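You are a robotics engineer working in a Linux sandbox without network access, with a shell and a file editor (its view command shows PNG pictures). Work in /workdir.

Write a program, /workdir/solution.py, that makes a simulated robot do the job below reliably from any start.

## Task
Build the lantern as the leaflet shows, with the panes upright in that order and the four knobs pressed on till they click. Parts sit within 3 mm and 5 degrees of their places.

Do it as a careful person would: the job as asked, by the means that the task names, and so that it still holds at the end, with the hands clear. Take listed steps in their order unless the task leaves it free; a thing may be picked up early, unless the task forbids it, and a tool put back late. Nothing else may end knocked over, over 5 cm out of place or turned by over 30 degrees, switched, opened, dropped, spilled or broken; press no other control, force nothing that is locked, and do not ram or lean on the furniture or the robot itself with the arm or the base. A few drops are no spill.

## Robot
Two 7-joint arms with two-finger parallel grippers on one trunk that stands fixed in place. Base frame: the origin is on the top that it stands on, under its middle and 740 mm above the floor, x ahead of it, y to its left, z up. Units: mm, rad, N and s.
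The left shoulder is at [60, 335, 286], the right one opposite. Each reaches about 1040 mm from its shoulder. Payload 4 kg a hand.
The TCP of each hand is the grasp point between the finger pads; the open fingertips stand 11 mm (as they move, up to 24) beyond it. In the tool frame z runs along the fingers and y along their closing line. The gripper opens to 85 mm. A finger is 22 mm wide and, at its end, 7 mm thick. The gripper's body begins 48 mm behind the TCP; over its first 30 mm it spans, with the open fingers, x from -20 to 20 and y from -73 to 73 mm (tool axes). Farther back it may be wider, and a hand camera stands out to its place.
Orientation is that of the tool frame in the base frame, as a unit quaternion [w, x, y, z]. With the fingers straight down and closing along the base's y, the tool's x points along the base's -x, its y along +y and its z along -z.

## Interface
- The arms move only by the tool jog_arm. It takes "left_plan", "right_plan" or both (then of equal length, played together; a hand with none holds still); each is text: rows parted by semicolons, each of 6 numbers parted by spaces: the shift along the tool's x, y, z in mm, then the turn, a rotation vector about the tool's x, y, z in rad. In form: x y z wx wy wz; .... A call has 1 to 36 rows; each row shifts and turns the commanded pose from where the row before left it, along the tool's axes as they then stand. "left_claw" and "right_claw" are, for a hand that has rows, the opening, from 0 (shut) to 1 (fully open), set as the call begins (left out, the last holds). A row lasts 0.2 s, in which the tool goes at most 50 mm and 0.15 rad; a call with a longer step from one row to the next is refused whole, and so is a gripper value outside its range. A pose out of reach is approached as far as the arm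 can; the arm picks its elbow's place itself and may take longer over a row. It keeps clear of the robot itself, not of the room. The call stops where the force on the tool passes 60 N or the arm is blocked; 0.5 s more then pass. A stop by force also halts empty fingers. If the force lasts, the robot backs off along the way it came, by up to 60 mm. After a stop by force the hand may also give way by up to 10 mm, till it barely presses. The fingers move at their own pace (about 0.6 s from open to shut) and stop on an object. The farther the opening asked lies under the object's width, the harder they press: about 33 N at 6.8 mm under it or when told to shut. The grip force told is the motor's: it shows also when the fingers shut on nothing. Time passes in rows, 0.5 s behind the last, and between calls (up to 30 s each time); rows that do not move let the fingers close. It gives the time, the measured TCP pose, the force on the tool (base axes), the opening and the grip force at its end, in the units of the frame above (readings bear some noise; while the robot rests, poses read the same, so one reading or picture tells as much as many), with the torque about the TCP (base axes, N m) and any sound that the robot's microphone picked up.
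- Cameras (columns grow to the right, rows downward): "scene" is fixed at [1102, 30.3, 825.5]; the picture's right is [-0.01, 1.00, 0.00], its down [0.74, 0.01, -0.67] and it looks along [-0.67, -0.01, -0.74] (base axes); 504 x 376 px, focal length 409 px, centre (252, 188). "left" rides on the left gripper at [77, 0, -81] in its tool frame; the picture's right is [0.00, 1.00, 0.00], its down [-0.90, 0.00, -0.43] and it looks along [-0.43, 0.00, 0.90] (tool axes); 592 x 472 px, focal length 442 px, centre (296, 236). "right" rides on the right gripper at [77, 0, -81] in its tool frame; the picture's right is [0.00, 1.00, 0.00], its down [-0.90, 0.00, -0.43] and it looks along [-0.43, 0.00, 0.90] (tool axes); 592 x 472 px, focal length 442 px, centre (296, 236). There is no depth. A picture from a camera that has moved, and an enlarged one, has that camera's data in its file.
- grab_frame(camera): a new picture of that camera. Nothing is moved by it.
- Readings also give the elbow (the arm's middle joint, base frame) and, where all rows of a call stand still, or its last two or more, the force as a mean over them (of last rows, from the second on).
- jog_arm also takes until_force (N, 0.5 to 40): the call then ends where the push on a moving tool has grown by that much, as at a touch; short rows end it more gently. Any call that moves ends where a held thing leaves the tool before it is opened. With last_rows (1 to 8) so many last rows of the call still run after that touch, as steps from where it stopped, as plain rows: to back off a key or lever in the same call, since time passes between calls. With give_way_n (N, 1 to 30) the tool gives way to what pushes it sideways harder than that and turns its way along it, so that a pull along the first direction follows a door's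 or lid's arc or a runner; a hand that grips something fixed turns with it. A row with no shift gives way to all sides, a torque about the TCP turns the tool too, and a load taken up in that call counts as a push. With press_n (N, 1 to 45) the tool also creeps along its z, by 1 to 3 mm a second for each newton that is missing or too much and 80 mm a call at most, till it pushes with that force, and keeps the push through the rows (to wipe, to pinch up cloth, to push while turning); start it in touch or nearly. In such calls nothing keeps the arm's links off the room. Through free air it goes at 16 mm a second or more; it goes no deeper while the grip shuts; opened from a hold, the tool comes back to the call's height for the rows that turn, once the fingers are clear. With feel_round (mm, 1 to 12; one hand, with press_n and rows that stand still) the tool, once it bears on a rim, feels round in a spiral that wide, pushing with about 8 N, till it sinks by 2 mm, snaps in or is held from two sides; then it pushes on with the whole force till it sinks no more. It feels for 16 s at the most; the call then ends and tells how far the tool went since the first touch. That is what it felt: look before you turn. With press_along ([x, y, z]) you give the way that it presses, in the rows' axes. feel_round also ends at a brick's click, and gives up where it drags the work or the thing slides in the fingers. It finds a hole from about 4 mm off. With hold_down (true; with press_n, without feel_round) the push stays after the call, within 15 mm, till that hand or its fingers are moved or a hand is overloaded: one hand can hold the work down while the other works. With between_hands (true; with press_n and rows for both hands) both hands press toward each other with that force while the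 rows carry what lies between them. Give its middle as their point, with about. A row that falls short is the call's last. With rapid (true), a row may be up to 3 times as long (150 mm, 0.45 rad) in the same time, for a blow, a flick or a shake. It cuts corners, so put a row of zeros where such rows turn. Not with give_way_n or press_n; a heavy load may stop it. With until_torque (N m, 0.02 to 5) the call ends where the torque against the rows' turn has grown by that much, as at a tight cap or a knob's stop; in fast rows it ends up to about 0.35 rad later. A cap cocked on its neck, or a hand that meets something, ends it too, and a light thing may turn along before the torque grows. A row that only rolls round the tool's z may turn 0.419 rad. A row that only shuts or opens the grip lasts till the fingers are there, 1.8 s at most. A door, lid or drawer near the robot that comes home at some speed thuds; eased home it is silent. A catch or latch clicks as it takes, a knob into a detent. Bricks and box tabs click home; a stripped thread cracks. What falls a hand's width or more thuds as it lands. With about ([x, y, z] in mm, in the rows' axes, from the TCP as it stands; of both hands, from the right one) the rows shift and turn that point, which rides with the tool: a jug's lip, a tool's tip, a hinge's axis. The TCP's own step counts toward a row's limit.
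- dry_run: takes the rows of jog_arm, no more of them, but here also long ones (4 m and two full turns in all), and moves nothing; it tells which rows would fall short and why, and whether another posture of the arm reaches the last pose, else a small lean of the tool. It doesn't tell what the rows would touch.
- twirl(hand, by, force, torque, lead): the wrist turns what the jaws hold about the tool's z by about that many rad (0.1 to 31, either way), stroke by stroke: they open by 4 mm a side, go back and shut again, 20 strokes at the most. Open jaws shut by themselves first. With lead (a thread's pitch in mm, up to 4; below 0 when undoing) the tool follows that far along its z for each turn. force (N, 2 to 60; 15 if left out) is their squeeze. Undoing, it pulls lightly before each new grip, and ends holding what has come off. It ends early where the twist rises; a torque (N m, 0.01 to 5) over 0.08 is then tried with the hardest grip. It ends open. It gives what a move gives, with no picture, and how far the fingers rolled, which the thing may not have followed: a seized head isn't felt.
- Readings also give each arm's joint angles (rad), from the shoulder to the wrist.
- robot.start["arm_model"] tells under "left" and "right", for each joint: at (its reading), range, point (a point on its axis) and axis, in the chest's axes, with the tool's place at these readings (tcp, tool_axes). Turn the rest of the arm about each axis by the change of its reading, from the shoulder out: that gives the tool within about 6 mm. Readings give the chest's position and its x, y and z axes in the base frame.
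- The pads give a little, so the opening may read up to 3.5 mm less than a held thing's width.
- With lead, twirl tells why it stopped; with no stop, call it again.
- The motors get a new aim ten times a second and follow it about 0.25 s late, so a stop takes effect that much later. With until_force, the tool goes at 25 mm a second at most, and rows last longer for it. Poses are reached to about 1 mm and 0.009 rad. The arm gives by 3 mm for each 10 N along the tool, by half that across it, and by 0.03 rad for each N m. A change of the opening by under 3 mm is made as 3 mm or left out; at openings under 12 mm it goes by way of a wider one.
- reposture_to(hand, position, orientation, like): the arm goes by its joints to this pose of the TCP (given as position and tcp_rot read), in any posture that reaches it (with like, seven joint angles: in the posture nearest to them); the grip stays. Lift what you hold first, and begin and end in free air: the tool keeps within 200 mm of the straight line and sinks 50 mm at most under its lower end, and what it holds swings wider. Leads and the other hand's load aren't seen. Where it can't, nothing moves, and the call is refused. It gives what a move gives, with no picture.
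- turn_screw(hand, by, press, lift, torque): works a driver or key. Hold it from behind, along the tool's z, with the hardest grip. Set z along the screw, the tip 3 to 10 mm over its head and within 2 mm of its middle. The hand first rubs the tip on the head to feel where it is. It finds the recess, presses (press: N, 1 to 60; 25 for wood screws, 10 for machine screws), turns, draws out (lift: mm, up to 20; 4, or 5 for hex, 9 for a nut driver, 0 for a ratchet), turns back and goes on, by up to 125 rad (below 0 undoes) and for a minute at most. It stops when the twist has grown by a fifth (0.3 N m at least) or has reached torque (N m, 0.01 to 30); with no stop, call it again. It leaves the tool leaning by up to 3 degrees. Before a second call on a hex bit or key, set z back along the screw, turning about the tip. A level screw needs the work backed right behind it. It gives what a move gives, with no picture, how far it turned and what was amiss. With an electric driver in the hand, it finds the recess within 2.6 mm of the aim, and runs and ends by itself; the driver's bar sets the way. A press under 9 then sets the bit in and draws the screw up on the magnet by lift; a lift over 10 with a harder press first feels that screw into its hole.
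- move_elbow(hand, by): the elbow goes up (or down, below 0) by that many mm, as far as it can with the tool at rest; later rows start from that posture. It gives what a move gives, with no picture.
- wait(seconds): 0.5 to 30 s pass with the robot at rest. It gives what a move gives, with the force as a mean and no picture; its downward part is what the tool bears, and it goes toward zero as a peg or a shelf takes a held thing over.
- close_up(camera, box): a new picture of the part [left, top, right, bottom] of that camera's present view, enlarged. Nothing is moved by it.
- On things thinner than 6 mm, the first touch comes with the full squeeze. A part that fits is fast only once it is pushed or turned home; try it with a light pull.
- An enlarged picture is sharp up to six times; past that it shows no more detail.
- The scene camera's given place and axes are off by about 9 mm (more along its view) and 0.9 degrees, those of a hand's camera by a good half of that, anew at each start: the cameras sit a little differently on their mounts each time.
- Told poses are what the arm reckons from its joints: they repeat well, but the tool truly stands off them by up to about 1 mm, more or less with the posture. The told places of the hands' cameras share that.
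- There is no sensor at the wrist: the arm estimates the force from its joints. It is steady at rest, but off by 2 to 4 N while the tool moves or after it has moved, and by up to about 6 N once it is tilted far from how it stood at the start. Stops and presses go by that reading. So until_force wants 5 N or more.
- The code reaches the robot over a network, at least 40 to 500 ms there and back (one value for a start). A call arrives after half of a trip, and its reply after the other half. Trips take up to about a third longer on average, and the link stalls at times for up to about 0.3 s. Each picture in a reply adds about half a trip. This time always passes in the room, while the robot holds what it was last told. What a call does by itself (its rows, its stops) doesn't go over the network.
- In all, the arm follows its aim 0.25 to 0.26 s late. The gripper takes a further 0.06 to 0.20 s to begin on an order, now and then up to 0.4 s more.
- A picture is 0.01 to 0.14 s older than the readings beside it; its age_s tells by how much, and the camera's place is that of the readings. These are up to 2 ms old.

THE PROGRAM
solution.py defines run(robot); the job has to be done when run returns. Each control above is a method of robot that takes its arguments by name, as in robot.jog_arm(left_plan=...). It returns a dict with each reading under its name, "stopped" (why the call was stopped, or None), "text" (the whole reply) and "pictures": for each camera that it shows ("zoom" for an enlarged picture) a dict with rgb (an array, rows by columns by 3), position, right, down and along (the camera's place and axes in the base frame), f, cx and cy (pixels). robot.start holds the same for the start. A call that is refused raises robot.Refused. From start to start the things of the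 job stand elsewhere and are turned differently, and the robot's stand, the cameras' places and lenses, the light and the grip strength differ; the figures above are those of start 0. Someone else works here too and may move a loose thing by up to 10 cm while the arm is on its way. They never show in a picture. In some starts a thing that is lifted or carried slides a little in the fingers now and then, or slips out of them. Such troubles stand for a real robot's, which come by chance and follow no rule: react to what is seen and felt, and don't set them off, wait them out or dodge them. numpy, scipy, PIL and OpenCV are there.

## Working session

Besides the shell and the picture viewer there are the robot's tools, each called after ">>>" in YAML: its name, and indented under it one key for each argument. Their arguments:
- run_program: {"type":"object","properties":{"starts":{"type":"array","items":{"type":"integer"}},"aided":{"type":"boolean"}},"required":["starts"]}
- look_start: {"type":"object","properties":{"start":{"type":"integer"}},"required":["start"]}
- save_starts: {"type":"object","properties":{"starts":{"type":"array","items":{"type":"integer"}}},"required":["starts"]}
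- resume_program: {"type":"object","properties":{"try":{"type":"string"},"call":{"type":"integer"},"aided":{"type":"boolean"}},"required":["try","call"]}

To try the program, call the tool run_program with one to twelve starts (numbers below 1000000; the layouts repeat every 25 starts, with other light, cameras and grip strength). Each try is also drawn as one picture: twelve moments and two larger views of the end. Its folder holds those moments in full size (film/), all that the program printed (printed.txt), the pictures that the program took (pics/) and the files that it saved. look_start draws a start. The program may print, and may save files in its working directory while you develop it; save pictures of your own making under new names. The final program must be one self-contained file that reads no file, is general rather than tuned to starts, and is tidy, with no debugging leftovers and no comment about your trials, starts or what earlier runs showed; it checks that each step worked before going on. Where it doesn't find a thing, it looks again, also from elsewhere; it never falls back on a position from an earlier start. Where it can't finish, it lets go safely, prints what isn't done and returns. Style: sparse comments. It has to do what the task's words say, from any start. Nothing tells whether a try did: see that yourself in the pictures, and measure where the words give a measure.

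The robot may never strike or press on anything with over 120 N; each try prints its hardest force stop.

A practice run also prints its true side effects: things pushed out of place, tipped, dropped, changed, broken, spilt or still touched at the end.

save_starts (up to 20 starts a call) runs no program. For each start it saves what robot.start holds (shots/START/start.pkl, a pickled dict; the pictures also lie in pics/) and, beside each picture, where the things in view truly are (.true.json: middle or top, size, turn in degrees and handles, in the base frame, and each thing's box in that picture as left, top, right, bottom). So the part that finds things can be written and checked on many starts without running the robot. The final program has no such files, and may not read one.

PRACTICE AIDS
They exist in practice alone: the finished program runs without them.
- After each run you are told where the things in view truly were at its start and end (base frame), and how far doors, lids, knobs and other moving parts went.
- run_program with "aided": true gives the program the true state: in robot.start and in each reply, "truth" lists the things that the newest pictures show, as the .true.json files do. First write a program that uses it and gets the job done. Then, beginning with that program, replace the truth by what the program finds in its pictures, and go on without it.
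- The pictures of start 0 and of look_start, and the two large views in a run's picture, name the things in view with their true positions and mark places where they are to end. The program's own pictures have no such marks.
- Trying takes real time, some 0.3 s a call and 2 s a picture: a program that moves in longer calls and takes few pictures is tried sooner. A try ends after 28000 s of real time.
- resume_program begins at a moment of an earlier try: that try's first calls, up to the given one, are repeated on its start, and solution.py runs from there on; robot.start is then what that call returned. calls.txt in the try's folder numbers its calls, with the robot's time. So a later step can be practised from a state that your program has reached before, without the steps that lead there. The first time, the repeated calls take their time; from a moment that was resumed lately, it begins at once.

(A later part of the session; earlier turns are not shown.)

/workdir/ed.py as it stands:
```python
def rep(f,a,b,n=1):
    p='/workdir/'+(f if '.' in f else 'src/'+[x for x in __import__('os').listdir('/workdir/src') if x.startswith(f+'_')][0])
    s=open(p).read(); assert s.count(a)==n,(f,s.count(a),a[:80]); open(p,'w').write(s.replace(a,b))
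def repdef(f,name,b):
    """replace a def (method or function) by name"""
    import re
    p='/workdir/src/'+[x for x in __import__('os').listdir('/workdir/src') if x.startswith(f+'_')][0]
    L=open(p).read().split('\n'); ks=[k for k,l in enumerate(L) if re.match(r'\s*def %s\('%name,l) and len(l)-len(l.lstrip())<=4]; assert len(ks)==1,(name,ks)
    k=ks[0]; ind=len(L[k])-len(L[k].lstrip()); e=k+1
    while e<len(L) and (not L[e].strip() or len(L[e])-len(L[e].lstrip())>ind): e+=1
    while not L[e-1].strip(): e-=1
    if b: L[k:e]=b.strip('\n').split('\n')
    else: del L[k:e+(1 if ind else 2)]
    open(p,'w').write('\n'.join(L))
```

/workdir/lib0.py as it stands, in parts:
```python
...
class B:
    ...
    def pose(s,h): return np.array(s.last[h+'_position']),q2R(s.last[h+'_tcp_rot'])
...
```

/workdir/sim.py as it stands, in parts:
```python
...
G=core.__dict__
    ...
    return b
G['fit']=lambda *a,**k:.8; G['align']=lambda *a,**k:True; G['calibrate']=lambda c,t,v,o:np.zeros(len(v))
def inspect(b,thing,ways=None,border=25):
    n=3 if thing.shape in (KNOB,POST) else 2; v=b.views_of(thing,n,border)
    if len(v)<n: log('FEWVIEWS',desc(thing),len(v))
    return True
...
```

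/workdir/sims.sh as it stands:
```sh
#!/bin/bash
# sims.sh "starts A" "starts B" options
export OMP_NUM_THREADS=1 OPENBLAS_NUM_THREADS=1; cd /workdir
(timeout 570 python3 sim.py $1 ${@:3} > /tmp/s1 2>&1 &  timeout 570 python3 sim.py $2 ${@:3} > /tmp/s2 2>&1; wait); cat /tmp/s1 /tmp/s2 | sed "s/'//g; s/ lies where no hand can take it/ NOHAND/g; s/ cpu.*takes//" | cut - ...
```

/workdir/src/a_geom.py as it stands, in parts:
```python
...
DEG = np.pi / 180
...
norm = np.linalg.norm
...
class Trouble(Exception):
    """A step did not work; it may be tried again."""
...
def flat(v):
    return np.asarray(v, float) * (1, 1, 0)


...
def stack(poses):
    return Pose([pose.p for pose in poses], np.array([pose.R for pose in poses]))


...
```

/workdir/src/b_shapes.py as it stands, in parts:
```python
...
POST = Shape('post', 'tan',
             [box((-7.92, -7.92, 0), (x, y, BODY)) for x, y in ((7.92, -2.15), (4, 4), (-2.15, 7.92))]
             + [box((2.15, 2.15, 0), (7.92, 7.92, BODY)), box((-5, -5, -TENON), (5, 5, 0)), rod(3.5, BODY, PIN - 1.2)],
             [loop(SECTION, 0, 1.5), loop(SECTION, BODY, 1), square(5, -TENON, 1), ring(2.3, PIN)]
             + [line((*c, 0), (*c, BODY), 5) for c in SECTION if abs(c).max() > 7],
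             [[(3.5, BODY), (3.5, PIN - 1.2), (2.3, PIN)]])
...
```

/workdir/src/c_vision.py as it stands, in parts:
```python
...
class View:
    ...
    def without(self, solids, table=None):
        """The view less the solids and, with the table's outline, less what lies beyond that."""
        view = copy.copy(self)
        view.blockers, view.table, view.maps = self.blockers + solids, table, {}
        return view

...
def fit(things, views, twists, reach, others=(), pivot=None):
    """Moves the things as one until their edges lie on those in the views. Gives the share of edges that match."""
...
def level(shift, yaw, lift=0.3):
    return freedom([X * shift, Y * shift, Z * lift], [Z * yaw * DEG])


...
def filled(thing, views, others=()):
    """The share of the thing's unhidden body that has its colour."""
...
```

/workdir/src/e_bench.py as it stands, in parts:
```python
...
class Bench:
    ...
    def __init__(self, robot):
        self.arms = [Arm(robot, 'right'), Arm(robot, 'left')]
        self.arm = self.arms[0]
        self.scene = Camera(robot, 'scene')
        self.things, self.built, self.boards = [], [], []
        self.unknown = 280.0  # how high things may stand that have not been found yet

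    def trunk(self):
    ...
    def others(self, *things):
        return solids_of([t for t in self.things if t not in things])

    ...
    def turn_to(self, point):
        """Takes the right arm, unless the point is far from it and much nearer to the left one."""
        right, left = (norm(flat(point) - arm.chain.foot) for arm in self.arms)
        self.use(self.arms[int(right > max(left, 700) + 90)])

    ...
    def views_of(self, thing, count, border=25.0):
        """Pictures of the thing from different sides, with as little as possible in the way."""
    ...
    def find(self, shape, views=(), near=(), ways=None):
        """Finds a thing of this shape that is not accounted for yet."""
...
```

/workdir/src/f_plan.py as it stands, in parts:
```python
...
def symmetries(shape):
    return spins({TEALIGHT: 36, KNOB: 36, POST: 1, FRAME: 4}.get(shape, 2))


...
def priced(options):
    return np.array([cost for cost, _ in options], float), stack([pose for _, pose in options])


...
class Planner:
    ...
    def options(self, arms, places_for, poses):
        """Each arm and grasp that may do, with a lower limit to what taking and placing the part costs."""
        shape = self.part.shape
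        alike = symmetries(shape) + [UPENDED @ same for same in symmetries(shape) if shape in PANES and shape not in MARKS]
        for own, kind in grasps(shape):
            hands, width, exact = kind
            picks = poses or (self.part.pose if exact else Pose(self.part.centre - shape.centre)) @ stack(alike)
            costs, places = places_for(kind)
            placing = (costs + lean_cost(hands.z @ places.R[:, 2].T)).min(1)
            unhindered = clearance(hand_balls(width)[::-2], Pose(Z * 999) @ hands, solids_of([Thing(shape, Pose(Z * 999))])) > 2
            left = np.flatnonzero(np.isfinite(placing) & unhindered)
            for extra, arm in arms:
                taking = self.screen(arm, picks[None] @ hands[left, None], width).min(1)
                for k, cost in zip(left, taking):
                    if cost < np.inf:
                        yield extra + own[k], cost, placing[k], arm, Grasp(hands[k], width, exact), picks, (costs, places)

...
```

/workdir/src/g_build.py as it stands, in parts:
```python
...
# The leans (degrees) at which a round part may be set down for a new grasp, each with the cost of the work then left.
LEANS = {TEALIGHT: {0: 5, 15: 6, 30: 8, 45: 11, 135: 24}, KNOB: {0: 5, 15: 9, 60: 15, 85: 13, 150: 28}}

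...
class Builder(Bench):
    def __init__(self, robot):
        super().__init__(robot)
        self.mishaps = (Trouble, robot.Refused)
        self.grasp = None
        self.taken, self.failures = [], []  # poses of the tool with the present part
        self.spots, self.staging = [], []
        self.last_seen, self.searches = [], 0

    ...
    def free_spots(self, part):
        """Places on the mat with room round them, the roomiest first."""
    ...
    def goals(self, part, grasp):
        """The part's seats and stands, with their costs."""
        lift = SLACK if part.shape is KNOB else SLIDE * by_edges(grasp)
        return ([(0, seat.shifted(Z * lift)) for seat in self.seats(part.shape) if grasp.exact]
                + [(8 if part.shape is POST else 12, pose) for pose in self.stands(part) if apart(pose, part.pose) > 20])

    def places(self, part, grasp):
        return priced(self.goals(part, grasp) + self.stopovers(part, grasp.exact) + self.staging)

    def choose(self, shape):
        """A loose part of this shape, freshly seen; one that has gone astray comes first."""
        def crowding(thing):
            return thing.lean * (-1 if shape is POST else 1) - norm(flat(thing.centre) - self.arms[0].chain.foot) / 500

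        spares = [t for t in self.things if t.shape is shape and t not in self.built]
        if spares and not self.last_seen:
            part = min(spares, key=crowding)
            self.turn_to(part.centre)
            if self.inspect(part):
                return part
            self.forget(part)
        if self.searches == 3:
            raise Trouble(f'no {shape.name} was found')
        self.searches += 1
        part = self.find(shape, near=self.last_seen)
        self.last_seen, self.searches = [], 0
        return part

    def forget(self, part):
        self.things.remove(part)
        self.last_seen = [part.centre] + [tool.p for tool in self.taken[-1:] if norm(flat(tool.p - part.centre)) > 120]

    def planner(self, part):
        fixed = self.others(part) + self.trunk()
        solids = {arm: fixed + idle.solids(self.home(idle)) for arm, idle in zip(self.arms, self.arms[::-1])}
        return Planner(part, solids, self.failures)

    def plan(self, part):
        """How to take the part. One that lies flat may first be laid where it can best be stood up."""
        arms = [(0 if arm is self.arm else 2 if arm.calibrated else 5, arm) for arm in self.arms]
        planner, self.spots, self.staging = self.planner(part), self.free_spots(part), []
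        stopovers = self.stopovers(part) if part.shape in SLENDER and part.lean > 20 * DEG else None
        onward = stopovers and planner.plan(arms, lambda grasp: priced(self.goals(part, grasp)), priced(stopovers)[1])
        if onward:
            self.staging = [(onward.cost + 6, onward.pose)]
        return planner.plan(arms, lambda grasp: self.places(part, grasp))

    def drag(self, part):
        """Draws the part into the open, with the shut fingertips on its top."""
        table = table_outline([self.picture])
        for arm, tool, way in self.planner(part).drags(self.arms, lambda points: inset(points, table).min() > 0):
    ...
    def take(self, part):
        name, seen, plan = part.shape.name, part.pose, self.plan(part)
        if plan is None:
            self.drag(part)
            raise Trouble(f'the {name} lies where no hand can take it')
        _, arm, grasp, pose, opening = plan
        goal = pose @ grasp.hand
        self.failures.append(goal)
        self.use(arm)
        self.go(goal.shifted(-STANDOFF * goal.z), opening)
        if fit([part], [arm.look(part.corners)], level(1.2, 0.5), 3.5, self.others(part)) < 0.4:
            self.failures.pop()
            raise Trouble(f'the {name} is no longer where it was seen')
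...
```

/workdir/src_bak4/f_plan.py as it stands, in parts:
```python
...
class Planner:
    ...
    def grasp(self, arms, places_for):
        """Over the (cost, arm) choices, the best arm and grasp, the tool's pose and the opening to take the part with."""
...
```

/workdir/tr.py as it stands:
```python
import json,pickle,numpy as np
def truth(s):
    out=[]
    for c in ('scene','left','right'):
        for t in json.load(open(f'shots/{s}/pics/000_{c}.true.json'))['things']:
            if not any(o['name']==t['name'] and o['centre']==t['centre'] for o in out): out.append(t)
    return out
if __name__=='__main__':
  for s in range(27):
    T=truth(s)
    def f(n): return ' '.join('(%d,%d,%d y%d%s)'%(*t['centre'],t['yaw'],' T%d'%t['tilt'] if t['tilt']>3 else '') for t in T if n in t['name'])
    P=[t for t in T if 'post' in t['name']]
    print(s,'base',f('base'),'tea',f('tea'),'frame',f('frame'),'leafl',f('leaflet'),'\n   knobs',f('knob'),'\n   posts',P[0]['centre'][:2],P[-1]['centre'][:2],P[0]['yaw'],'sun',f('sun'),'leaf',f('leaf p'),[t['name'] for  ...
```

```bash
cd /workdir && python3 - <<'EOF'
from ed import *
repdef('g', 'choose', '''
    def choose(self, shape):
        """A loose part of this shape, freshly seen; one that has gone astray comes first."""
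        def awkwardness(thing):
            away = norm(flat(thing.centre) - self.arms[0].chain.foot)
            return thing.lean * (-1 if shape is POST else 1) - away / 500 + self.spurned.count(thing)

        spares = [t for t in self.things if t.shape is shape and t not in self.built]
        part = None if self.last_seen else min(spares, key=awkwardness, default=None)
        if part:
            self.turn_to(part.centre)
            if not self.inspect(part):
                self.forget(part)
        if part not in self.things:
            part = self.search(shape)
        views = [view.without(part.solids) for view in self.views]
        for other in spares:
            if other is not part and other in self.things and norm(other.centre - part.centre) < 40 and filled(other, views) < 0.25:
                self.things.remove(other)
        if norm(flat(part.centre - self.built[0].centre)) < 100:
            fit(self.built, self.views, level(1, 0.5, 0.5), 3, self.others(*self.built))
        return part

    def search(self, shape):
        self.searches += 1
        if self.searches > 3:
            raise Trouble(f'no {shape.name} was found')
        part = self.find(shape, near=self.last_seen)
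        self.last_seen, self.searches = [], 0
        return part
''')
rep('g', "        self.spots, self.staging = [], []\n", "        self.spots, self.staging, self.spurned = [], [], []\n")
rep('g', "            self.drag(part)\n", "            self.spurned.append(part)\n            self.drag(part)\n")
rep('g', "KNOB: {0: 5, 15: 9, 60: 15, 85: 13, 150: 28}}", "KNOB: {0: 5, 15: 9, 85: 24, 150: 34}}")
repdef('g', 'plan', '''
    def plan(self, part):
        """How to take the part. One that has tumbled may first be laid where it can best be stood up."""
        arms = [(0 if arm is self.arm else 2 if arm.calibrated else 5, arm) for arm in self.arms]
        planner, self.spots, self.staging = self.planner(part), self.free_spots(part), []
        stopovers = self.stopovers(part)
        upright = [(cost, pose) for cost, pose in stopovers if pose.z[2] > 0.9]
        lying = [pose for _, pose in stopovers if abs(pose.z[2]) < 0.1]
        if lying and part.lean > 20 * DEG:
            onward = planner.plan(arms, lambda grasp: grasp.exact and priced(self.goals(part, grasp) + upright), stack(lying))
            self.staging = [(onward.cost + 6, onward.pose @ same) for same in symmetries(part.shape) if onward]
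        return planner.plan(arms, lambda grasp: self.places(part, grasp))
''')
rep('g', "self.stopovers(part, grasp.exact) + self.staging)", "self.stopovers(part, grasp.exact) + self.staging * grasp.exact)")
rep('g', "lambda grasp: grasp.exact and priced(", "lambda grasp: priced(")
rep('f', """            hands, width, exact = kind
""", """            hands, width, exact = kind
            if poses and not exact:
                continue
""")
EOF
./sims.sh "0 1 2 3 4 5 6 7 8 9 10 11 12" "13 14 15 16 17 18 19 20 21 22 23 24" seed=1
```

```text
Traceback (most recent call last):
  File "/workdir/sim.py", line 131, in <module>
    for s in [int(a) for a in sys.argv[1:] if a.isdigit()]: simulate(s,int(opt.get(seed,0)),float(opt.get(drop,0)))
                                                            ~~~~~~~~^^^^^^^^^^^^^^^^^^^^^^^^^^^^^^^^^^^^^^^^^^^^^^^^^^^
  File "/workdir/sim.py", line 85, in simulate
    b.unknown=0; b.calibrate(); b.build(); b.leave(); res=ok
                                ~~~~~~~^^
  File "/workdir/src/g_build.py", line 426, in build
    self.mount(shape)
    ~~~~~~~~~~^^^^^^^
  File "/workdir/src/g_build.py", line 419, in mount
    part = self.persist(attempt, 16)
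  File "/workdir/src/g_build.py", line 398, in persist
    return step()
  File "/workdir/src/g_build.py", line 410, in attempt
    part = self.choose(shape)
  File "/workdir/src/g_build.py", line 132, in choose
    views = [view.without(part.solids) for view in self.views]
                                                   ^^^^^^^^^^
AttributeError: Builder object has no attribute views
Traceback (most recent call last):
  File "/workdir/sim.py", line 131, in <module>
    for s in [int(a) for a in sys.argv[1:] if a.isdigit()]: simulate(s,int(opt.get(seed,0)),float(opt.get(drop,0)))
                                                            ~~~~~~~~^^^^^^^^^^^^^^^^^^^^^^^^^^^^^^^^^^^^^^^^^^^^^^^^^^^
  File "/workdir/sim.py", line 85, in simulate
    b.unknown=0; b.calibrate(); b.build(); b.leave(); res=ok
                                ~~~~~~~^^
  File "/workdir/src/g_build.py", line 426, in build
    self.mount(shape)
    ~~~~~~~~~~^^^^^^^
  File "/workdir/src/g_build.py", line 419, in mount
    part = self.persist(attempt, 16)
  File "/workdir/src/g_build.py", line 398, in persist
    return step()
  File "/workdir/src/g_build.py", line 410, in attempt
    part = self.choose(shape)
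  File "/workdir/src/g_build.py", line 132, in choose
    views = [view.without(part.solids) for view in self.views]
                                                   ^^^^^^^^^^
AttributeError: Builder object has no attribute views
```

```bash
cd /workdir && python3 - <<'EOF'
from ed import *
rep('sim.py', "v=b.views_of(thing,n,border)", "b.views=v=b.views_of(thing,n,border)")
rep('sim.py', "G['fit']=", "G['filled']=lambda *a,**k:.8; G['fit']=")
rep('e', "        self.things, self.built, self.boards = [], [], []\n        self.unknown", "        self.things, self.built, self.boards = [], [], []\n        self.picture, self.views = None, []  # of the whole table, and of the thing last inspected\n        self.unknown")
EOF
./sims.sh "0 1 2 3 4 5 6 7 8 9 10 11 12" "13 14 15 16 17 18 19 20 21 22 23 24" seed=1 | tr '\n' ';'
```

```text
0 ok t688 15 {knob stop: 1};1 ok t598 14 {};2 ok t706 15 {str1.4: 1, knob stop: 1};3 ok t666 14 {str1.4: 1};4 ok t606 14 {};5 ok t670 14 {str1.4: 1};6 ok t663 14 {str1.4: 1};7 ok t645 14 {};8 ok t631 14 {};9 ok t651 15 {tealight stop: 1, str1.4: 1};10 ok t628 14 {str1.4: 1};11 ok t596 14 {};12 ok t603 14 {};13 ok t671 14 {str1.4: 1};14 ok t681 14 {};15 ok t705 14 {str1.4: 2};16 ok t605 14 {str1.4: 1};17 ok t650 15 {knob stop: 1};18 ok t592 14 {};19 ok t612 14 {str1.4: 1};20 ok t658 15 {str1.4: 1, knob stop: 1};21 ok t674 14 {noway: 1, right arm found no free way: 1};22 ok t747 18 {noway: 5, right arm found no free way: 3, str0.6: 1, knob stop: 1};23 ok t685 14 {noway: 1, str0.6: 1};24 ok t818 18 {knob stop: 4};
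```

```bash
cd /workdir; wc -l src/*.py; cat build.py
```

```text
  233 src/a_geom.py
  126 src/b_shapes.py
  361 src/c_vision.py
  356 src/d_arm.py
  319 src/e_bench.py
  140 src/f_plan.py
  451 src/g_build.py
 1986 total
import sys,glob,base64,zlib
src=''.join(open(f).read() for f in sorted(glob.glob('src/*.py')))
args=sys.argv[1:]
if args[:1]==['dev']:
    state=args[1:]; args=['dev_log.py','dev_run.py']
    src+='\n\nimport base64, zlib\nRESUME = '+('zlib.decompress(base64.b64decode(%r))'%base64.b64encode(zlib.compress(open(state[0],'rb').read())) if state else 'None')+'\n'
for f in args: src+='\n\n'+open(f).read()
open('solution.py','w').write(src)
compile(src,'solution.py','exec')
```

```bash
cd /workdir; cat src/g_build.py
```

```text
# ---------------------------------------------------------------- building

PATIENCE = 2600.0  # s
SLENDER = [POST] + PANES
SLACK = 2.0  # how far over its rest a part may be let go
SLIDE = 38.0  # a pane that is held by its edges slides the rest of the way down its grooves
# The leans (degrees) at which a round part may be set down for a new grasp, each with the cost of the work then left.
LEANS = {TEALIGHT: {0: 5, 15: 6, 30: 8, 45: 11, 135: 24}, KNOB: {0: 5, 15: 9, 85: 24, 150: 34}}


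def sink(shape):
    """How far the part goes down into or onto what holds it."""
    return {TEALIGHT: RECESS, POST: TENON, FRAME: PIN - BODY, KNOB: PIN - BODY - FRAME_THICK}.get(shape, BODY)


def likeliest_hole(misses, sight):
    """Where a hole lies from where it was seen along the line of sight, given where a part has met its rim."""
    if not misses:
        return np.zeros(3)
    guesses = rng.normal(0, 0.55, (800, 3)) + np.outer(rng.normal(0, 1.4, 800), sight)
    weights = np.exp(-(guesses[:, 2] - np.clip(np.median(misses, axis=0)[2], -2, 2)) ** 2 / 2)
    for miss in misses:
        weights *= 1 - 0.85 * np.exp(-(norm(flat(guesses - miss), axis=1) / 0.7) ** 4)
    return flat(guesses[((norm(flat(guesses[:, None] - guesses), axis=2) < 0.6) @ weights).argmax()])


class Builder(Bench):
    def __init__(self, robot):
        super().__init__(robot)
        self.mishaps = (Trouble, robot.Refused)
        self.grasp = None
        self.taken, self.failures = [], []  # poses of the tool with the present part
        self.spots, self.staging, self.spurned = [], [], []
        self.last_seen, self.searches = [], 0

    def mounted(self, shape, seat):
        """The part of the lantern that sits in this seat, or None."""
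        return next((t for t in self.built if t.shape is shape and norm(t.pose.p - (self.built[0].pose @ seat).p) < 15), None)

    def seats(self, shape):
        """The poses in which a part of this shape would be where it belongs."""
        base = self.built[0].pose
        pins = [post and post.pose @ (Z * BODY) for post in (self.mounted(POST, seat) for seat in POST_SEATS)]
        if shape is TEALIGHT:
            seats = [base @ TEALIGHT_SEAT]
        elif shape is POST:
            seats = [base @ seat for seat in POST_SEATS if not self.mounted(POST, seat)]
        elif shape is FRAME:
            seats = [Pose(np.mean(pins, axis=0), base.R)]
        elif shape is KNOB:
            seats = [Pose(pin + Z * FRAME_THICK, base.R) for pin, seat in zip(pins, KNOB_SEATS) if not self.mounted(KNOB, seat)]
        else:
            first = [k for k, seat in enumerate(PANE_SEATS) if self.mounted(PANES[0], seat)]
            sides = [(k + PANES.index(shape)) % 4 for k in first or range(4)]
            seats = [standing((pins[k] + pins[k - 3]) / 2 - Z * BODY, bearing(pins[k - 3] - pins[k])) for k in sides]
        return [seat @ same for seat in seats for same in symmetries(shape)]

    def seat_of(self, part):
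        """The seat that the part is in, or None; a knob need not be pressed home yet."""
        for seat in self.seats(part.shape):
            miss = part.centre - seat @ part.shape.centre
            twist = part.lean if part.shape in (TEALIGHT, KNOB) else twist_between(seat, part.pose)
            high, askew = (5.5, 10) if part.shape is KNOB else (2, 4.5)
            if norm(flat(miss)) < 2.2 and -2.5 < miss[2] < high and twist < askew * DEG:
                return seat
        return None

    def free_spots(self, part):
        """Places on the mat with room round them, the roomiest first."""
        grid = np.array([(x, y, 0.0) for x in range(200, 900, 20) for y in range(-500, 600, 20)])
        patch = np.vstack([ring(radius, 0)[::4, :3] for radius in (10, 30, 55)])
        grid = grid[coverage(grid[:, None] + patch, 'mat', [self.picture]) > 0.9]
        space = np.min([s.distance(grid + Z * height) for s in self.others(part) + self.trunk() for height in (10, 150)]
                       + [inset(grid, table_outline([self.picture])) - 15], axis=0)
        away = norm(grid - self.built[0].centre, axis=1)
        spots = []
        for k in np.argsort(0.15 * away - np.minimum(space, 90)):
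            if space[k] > 45 and all(norm(grid[k] - spot) > 70 for spot in spots):
                spots.append(grid[k])
        return spots[:3]

    def stands(self, part):
        """The poses in which a post or a pane would stand in a free place of its board."""
        places, turns = (HOLES, QUARTERS) if part.shape is POST else (SLOTS * (part.shape in PANES), spins(2))
        poses = [self.boards[part.shape is POST].pose @ place @ spin for place in places for spin in turns]
        return [pose for pose in poses if self.vacant(pose.p + Z * 20 + np.outer(range(-4, 5), pose.y), part).all()]

    def stopovers(self, part, exact=True):
        """The poses in which the part may be laid on a free spot for a new grasp, each with the cost of the work then left."""
        shape, others = part.shape, self.others(part)
        leans = LEANS.get(shape, {0: 5})
        if shape in SLENDER:
            sides = [tilted(90) @ q for q in (QUARTERS if shape is POST else QUARTERS[1::2])]
            rests = [(40, max(sides, key=lambda side: side.R[2] @ part.pose.R[2]))]
        elif exact:
            rests = [(cost, tilted(angle)) for lean, cost in leans.items() for angle in {lean, -lean}]
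        else:
            rests = [(np.interp(part.lean / DEG, list(leans), list(leans.values())), Pose())]
        options = []
        for (cost, rest), (rank, spot), yaw in itertools.product(rests, enumerate(self.spots), spins(12)):
            R = yaw.R @ rest.R
            pose = Pose(spot - flat(R @ shape.centre) + Z * (SLACK + 2 * (shape in PANES) - (shape.hull @ R[2]).min()), R)
            if gaps(pose @ shape.corners + Z * 10, others).min() > 8:
                options.append((cost + rank + 3 * pose.z @ unit(spot - self.arms[0].chain.foot), pose))
        return options

    def goals(self, part, grasp):
        """The part's seats and stands, with their costs."""
        lift = SLACK if part.shape is KNOB else SLIDE * by_edges(grasp)
        return ([(0, seat.shifted(Z * lift)) for seat in self.seats(part.shape) if grasp.exact]
                + [(8 if part.shape is POST else 12, pose) for pose in self.stands(part) if apart(pose, part.pose) > 20])

    def places(self, part, grasp):
        return priced(self.goals(part, grasp) + self.stopovers(part, grasp.exact) + self.staging * grasp.exact)

    def choose(self, shape):
        """A loose part of this shape, freshly seen; one that has gone astray comes first."""
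        def awkwardness(thing):
            away = norm(flat(thing.centre) - self.arms[0].chain.foot)
            return thing.lean * (-1 if shape is POST else 1) - away / 500 + self.spurned.count(thing)

        spares = [t for t in self.things if t.shape is shape and t not in self.built]
        part = None if self.last_seen else min(spares, key=awkwardness, default=None)
        if part:
            self.turn_to(part.centre)
            if not self.inspect(part):
                self.forget(part)
        if part not in self.things:
            part = self.search(shape)
        views = [view.without(part.solids) for view in self.views]
        for other in spares:
            if other is not part and other in self.things and norm(other.centre - part.centre) < 40 and filled(other, views) < 0.25:
                self.things.remove(other)
        if norm(flat(part.centre - self.built[0].centre)) < 100:
            fit(self.built, self.views, level(1, 0.5, 0.5), 3, self.others(*self.built))
        return part

    def search(self, shape):
        self.searches += 1
        if self.searches > 3:
            raise Trouble(f'no {shape.name} was found')
        part = self.find(shape, near=self.last_seen)
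        self.last_seen, self.searches = [], 0
        return part

    def forget(self, part):
        self.things.remove(part)
        self.last_seen = [part.centre] + [tool.p for tool in self.taken[-1:] if norm(flat(tool.p - part.centre)) > 120]

    def planner(self, part):
        fixed = self.others(part) + self.trunk()
        solids = {arm: fixed + idle.solids(self.home(idle)) for arm, idle in zip(self.arms, self.arms[::-1])}
        return Planner(part, solids, self.failures)

    def plan(self, part):
        """How to take the part. One that has tumbled may first be laid where it can best be stood up."""
        arms = [(0 if arm is self.arm else 2 if arm.calibrated else 5, arm) for arm in self.arms]
        planner, self.spots, self.staging = self.planner(part), self.free_spots(part), []
        stopovers = self.stopovers(part)
        upright = [(cost, pose) for cost, pose in stopovers if pose.z[2] > 0.9]
        lying = [pose for _, pose in stopovers if abs(pose.z[2]) < 0.1]
        if lying and part.lean > 20 * DEG:
            onward = planner.plan(arms, lambda grasp: priced(self.goals(part, grasp) + upright), stack(lying))
            self.staging = [(onward.cost + 6, onward.pose @ same) for same in symmetries(part.shape) if onward]
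        return planner.plan(arms, lambda grasp: self.places(part, grasp))

    def drag(self, part):
        """Draws the part into the open, with the shut fingertips on its top."""
        table = table_outline([self.picture])
        for arm, tool, way in self.planner(part).drags(self.arms, lambda points: inset(points, table).min() > 0):
            self.failures.append(tool)
            self.use(arm)
            self.go(tool.shifted(Z * 30), 0)
            arm.glide(arm.aiming(tool.shifted(-Z * 8)), 2, 0, until_force=6)
            arm.glide(arm.aim.shifted(way), 3, 0, press_n=6, press_along=(-Z @ arm.tool.R).tolist())
            arm.glide(arm.aim.shifted(Z * 30), 8)
            return

    def take(self, part):
        name, seen, plan = part.shape.name, part.pose, self.plan(part)
        if plan is None:
            self.spurned.append(part)
            self.drag(part)
            raise Trouble(f'the {name} lies where no hand can take it')
        _, arm, grasp, pose, opening = plan
        goal = pose @ grasp.hand
        self.failures.append(goal)
        self.use(arm)
        self.go(goal.shifted(-STANDOFF * goal.z), opening)
        if fit([part], [arm.look(part.corners)], level(1.2, 0.5), 3.5, self.others(part)) < 0.4:
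            self.failures.pop()
            raise Trouble(f'the {name} is no longer where it was seen')
        goal = part.pose @ seen.inv() @ goal
        arm.glide(arm.aiming(goal.shifted(-(STANDOFF - 12) * goal.z)), 6)
        if not arm.allows([arm.aiming(goal)]) or (arm.glide(arm.aiming(goal), 4, until_force=8) and apart(arm.tool, goal) > 3):
            raise Trouble(f'the fingers did not get round the {name}')
        if by_edges(grasp):
            growth = (fingertip(grasp.width) - fingertip(opening)) * goal.z  # the fingers lengthen as they shut
            arm.glide(arm.aiming(goal.shifted(growth - Z * 4)), 0.8, until_force=6)
            arm.glide(arm.aim.shifted(-0.7 * growth), 2)
        arm.close_on(grasp.width, gently=part.shape is TEALIGHT)
        if not arm.squeezing or not (-3.5 < arm.width - grasp.width < 2 if grasp.exact else arm.width > 15):
            arm.set_width(opening)
            raise Trouble(f'the fingers did not close well on the {name}')
        slide = (goal.p - arm.tool.p) @ goal.R * (1, 0, 1)
        arm.hold(part, grasp.hand.inv().shifted(slide))
        self.grasp = grasp._replace(hand=arm.grip.inv()) if by_edges(grasp) else grasp
        self.taken.append(goal)
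        if arm.glide(arm.aim.shifted(Z * 30), 5, until_force=20):
            arm.release(opening)
            raise Trouble(f'the {name} is stuck')
        self.failures.pop()

    def watch(self, part, ground):
        """Views of the part and of what it goes into, from the hand and from the front."""
        arm, others = self.arm, self.others(*ground)
        points = np.vstack([part.centre, *(t.corners for t in ground or [part])])
        near = arm.look(points)
        if not ground:
            return [near]
        fit(ground, [near], level(2, 1, 0.1), 6, others)
        if fit(ground, [near], level(0.5, 0.3, 0.3), 1.5, others) < 0.4:
            self.back_off()
            if ground is self.built:
                self.relocate()
            raise Trouble(f'the {ground[0].shape.name} was not where it had been seen')
        far = self.overview(np.vstack([points, part.corners]), 6)
        return [near, far] if align(far, ground, 0, 0.1, others) else [near]

    def gauge(self, views):
        """Measures how the held part sits in the fingers."""
        arm = self.arm
        part, axes, pivot = arm.load, arm.tool.R.T, arm.tool @ (Z * 12)
        firm = freedom(axes * [[0.7], [0.4], [0.7]], axes * 0.6 * DEG)
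        results = []
        for doubt in (0, 1, 2.5):
            trial = copies([part])
            if doubt:
                fit(trial, views, firm * np.c_[[4 * doubt, 1, 5 * doubt, 1, 6 * doubt, 1]], 8 * doubt, self.others(part), pivot)
            fit(trial, views, firm, 2.5, self.others(part), pivot)
            results.append((fit(trial, views, firm / 2, 1.2, self.others(part), pivot) - 0.015 * doubt, trial[0].pose))
        share, pose = max(results, key=lambda result: result[0])
        if share < 0.35:
            raise Trouble(f'the {part.shape.name} is not seen in the fingers') if arm.squeezing else arm.loss()
        arm.hold(part, arm.tool.inv() @ pose)
        hand = arm.grip.inv()
        if apart(hand, self.grasp.hand) > 9:
            self.grasp = self.grasp._replace(hand=hand)
        return share

    def put(self, part):
        """Brings the held part to its seat if the grasp allows, else to a stopover. Tells whether it sits in its seat."""
        arm, shape, grasp = self.arm, part.shape, self.grasp
        _, target, opening = self.planner(part).cheapest(arm, grasp, *self.places(part, grasp))
        if target is None:
            self.set_down()
            raise Trouble(f'there is no place for the {shape.name}')
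        mounting, racking = (any(norm(flat(target.p - pose.p)) < 1 for pose in poses)
                             for poses in (self.seats(shape), self.stands(part)))
        ground = self.built if mounting else [self.boards[shape is POST]] if racking else []
        top = max([t.corners[:, 2].max() for t in ground], default=0)
        goal = target @ grasp.hand
        self.failures.append(goal)
        self.go(goal.shifted(Z * (top + 28 - (target @ shape.hull)[:, 2].min())))
        if not arm.allows([goal, goal.shifted(-STANDOFF * goal.z)]):
            raise Trouble(f'the {arm.name} arm does not reach the place for the {shape.name}')
        self.insert(part, target, ground)
        arm.release(opening)
        arm.glide(arm.aim.shifted(-STANDOFF * arm.aim.z), 10, 2)
        if not mounting:
            return False
        part.pose = part.pose.shifted(-Z * SLIDE * by_edges(grasp))
        views = self.watch(part, ground)
        fit([part], views, loose(0.8, 0.7), 3, self.others(part))
        return fit([part], views, loose(0.4, 0.5), 1.5, self.others(part)) > 0.4 and self.seat_of(part)

    def insert(self, part, target, ground):
        """Guides the held part by sight and touch into its place in the ground, or with no ground onto the mat."""
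        grasp, misses = self.grasp, []
        if ground is self.built:
            depth = sink(part.shape) - SLIDE * by_edges(grasp)
        else:
            depth = ground[0].corners[:, 2].max() - (target @ part.shape.hull)[:, 2].min() if ground else 0
        for _ in range(14):
            anchor = ground[0].pose if ground else Pose()
            views = self.watch(part, ground)
            if grasp.exact:
                self.gauge(views)
            if self.grasp is not grasp:
                raise Trouble(f'the {part.shape.name} has shifted in the fingers')
            if ground:
                target = ground[0].pose @ anchor.inv() @ target
            if ground is self.built:
                if part.shape in PANES + [FRAME]:
                    self.follow_posts(views)
                target = min(self.seats(part.shape), key=lambda seat: apart(seat, target)).shifted(Z * SLIDE * by_edges(grasp))
            hole = target.shifted(likeliest_hole(misses, unit(part.pose.p - views[0].pose.p)))
            if self.line_up(part, hole, depth, 3 if misses else 1.5) or not ground:
                rim = self.lower(part, hole, depth)
                if rim is None:
                    return
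                misses.append(rim - target.p - Z * depth)
        raise Trouble(f'the {part.shape.name} does not go in')

    def follow_posts(self, views):
        """Until the frame is on, the posts have a little play."""
        for post in (t for t in self.built if t.shape is POST):
            trial = copies([post])
            twists = freedom([X * 0.3, Y * 0.3], np.diag([0.2, 0.2, 1]) * DEG)
            if fit(trial, views, twists, 1.5, self.others(post), post.pose.p) > 0.5:
                post.pose = trial[0].pose

    def line_up(self, part, target, depth, tolerance):
        """Brings the part just over its place. Tells whether it was nearly there already."""
        arm = self.arm
        over = target.shifted(Z * (depth + 5))
        twist = swing(part.pose.z, target.z) if part.shape in (TEALIGHT, KNOB) else target.R @ part.pose.R.T
        askew = norm(rotvec(twist)) > (0.5 if part.shape in PANES else 1.0) * DEG
        if not askew and norm(flat(over.p - part.pose.p)) < tolerance and abs(over.p - part.pose.p)[2] < 3:
            return True
        goal = arm.aiming(Pose(over.p, twist @ part.pose.R if askew else part.pose.R) @ arm.grip.inv())
        above = goal.shifted(Z * max(arm.aim.p[2] - goal.p[2], 3))
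        if arm.jog(arm.way(above, 4) + arm.way(goal, 4, above) + [goal] * 2, until_force=8):
            arm.glide(arm.aim.shifted(Z * 10), 4, 2)
        return False

    def lower(self, part, target, depth):
        """Lowers the part till it bears. If that is short of its place, lifts it again and gives where it bore."""
        arm = self.arm
        goal = arm.aiming(arm.tool.shifted(target.p - part.pose.p))
        heights = np.r_[depth + 7, np.arange(depth + 7, depth - 5, -1.3), np.arange(depth - 5, 7, -9), np.arange(min(7, depth - 5), -4, -1)]
        arm.jog([goal.shifted(Z * height) for height in heights if height > -3.5], until_force=13 if depth and part.shape is POST else 7)
        rim = part.pose.p
        short = rim[2] - target.p[2]
        if short < (6.5 if not depth else 5 if part.shape is KNOB else min(depth - 1.8, 4)):
            return None
        arm.glide(arm.aim.shifted(Z * (depth + 6 - min(short, depth))), 4, 2)
        return rim

    def press(self, knob):
        """Presses a knob down its pin with the shut fingertips, till it clicks."""
        self.turn_to(knob.centre)
        arm = self.arm

        def touching(R, gap):
            return Pose(knob.pose @ (Z * KNOB_HEIGHT) - R @ Z * fingertip(0) + Z * gap, R)

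        reach, angle = arm.chain.polar(knob.pose)[:2]
        turns = [arm.chain.from_polar([reach, angle, 0, 0, -lean * DEG, 0]).R for lean in (0, 10, 20, 30)]
        R = next((R for R in turns if self.can_stand(touching(R, 30))), turns[-1])
        self.go(touching(R, 30), 0)
        self.watch(knob, self.built)
        if not arm.glide(arm.aiming(touching(R, -12)), 2.5, until_force=7):
            raise Trouble('a knob was not felt on its pin')
        for force in (25, 35, 45):
            arm.jog([arm.aim] * 6, press_n=force, press_along=(-Z @ arm.tool.R).tolist())
            if self.all_clicked():
                break
        arm.glide(arm.aim.shifted(Z * 50), 10, 2)
        knob.pose = standing(flat(knob.pose.p) + Z * (self.built[0].pose @ KNOB_SEATS[0]).p[2])
        trial = copies([knob])
        share = fit(trial, self.watch(knob, self.built), loose(1, 1), 3, self.others(knob))
        if not self.all_clicked() and (share < 0.5 or trial[0].centre[2] > knob.centre[2] + 1):
            raise Trouble('a knob does not click')

    def all_clicked(self):
        return sum(arm.clicks for arm in self.arms) >= sum(t.shape is KNOB for t in self.built)

    def set_down(self):
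        """Lays what the hand holds on a free spot of the mat, however it is held."""
        arm = self.arm
        tools = (Pose(spot + Z * 170, self.vantage(spot, 0, spin, lean).R)
                 for lean in (0, -25) for spin in (0, 90, -90) for spot in self.spots)
        if not any(self.can_stand(tool) and self.travel(tool) for tool in tools):
            raise Trouble(f'there is no room to lay the {arm.load.shape.name} down')
        arm.glide(arm.aim.shifted(Z * (20 - arm.aim.p[2])), 5, 0, until_force=7)
        arm.release(arm.width + 15)

    def back_off(self):
        arm = self.arm
        if arm.dropped:
            self.forget(arm.dropped)
            arm.dropped = None
        for _ in range(5):
            if clearance(arm.bulk(), arm.tool, self.others(arm.load)) > 15:
                break
            back, up = arm.aim.shifted(-arm.tool.z * 30), arm.aim.shifted(Z * 30)
            goal = up if arm.load or not arm.allows([back]) else back
            if not arm.allows([goal]) or arm.glide(goal, 5, until_force=20):
                break

    def persist(self, step, tries):
        for _ in range(tries):
            try:
                self.back_off()
                return step()
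            except self.mishaps as mishap:
                why = str(mishap)
        raise Trouble(why)

    def mount(self, shape):
        def attempt():
            if self.arm.reply['t'] > PATIENCE:
                raise Trouble('the time is up')
            part = self.arm.load
            if part is None:
                self.straighten(1.4)
                part = self.choose(shape)
                if self.seat_of(part):
                    return part
                self.take(part)
            if not self.put(part):
                raise Trouble(f'the {shape.name} does not sit in its place')
            return part

        self.taken, self.failures = [], []
        part = self.persist(attempt, 16)
        if shape in (TEALIGHT, POST):
            part.pose = self.seat_of(part)
        self.built.append(part)

    def build(self):
        for shape in STEPS[len(self.built) - 1:]:
            self.mount(shape)
            for knob in [t for t in self.built[::-1] if t.shape is KNOB]:
                if not self.all_clicked():
                    self.persist(lambda: self.press(knob), 3)

    def leave(self):
        if self.arm.load:
            self.set_down()
            self.back_off()
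        self.go(self.home(self.arm))


def run(robot):
    builder = Builder(robot)
    try:
        builder.unfold()
        builder.persist(builder.survey, 4)
        builder.build()
        print('The lantern is built.')
    except builder.mishaps as mishap:
        left = [shape.name for shape in STEPS[max(len(builder.built) - 1, 0):]]
        print(f'Not done: {mishap}. Still to be mounted: {", ".join(left) or "nothing"}.')
    try:
        builder.persist(builder.leave, 3)
    except Trouble as trouble:
        print(f'The arm was not parked: {trouble}.')
```

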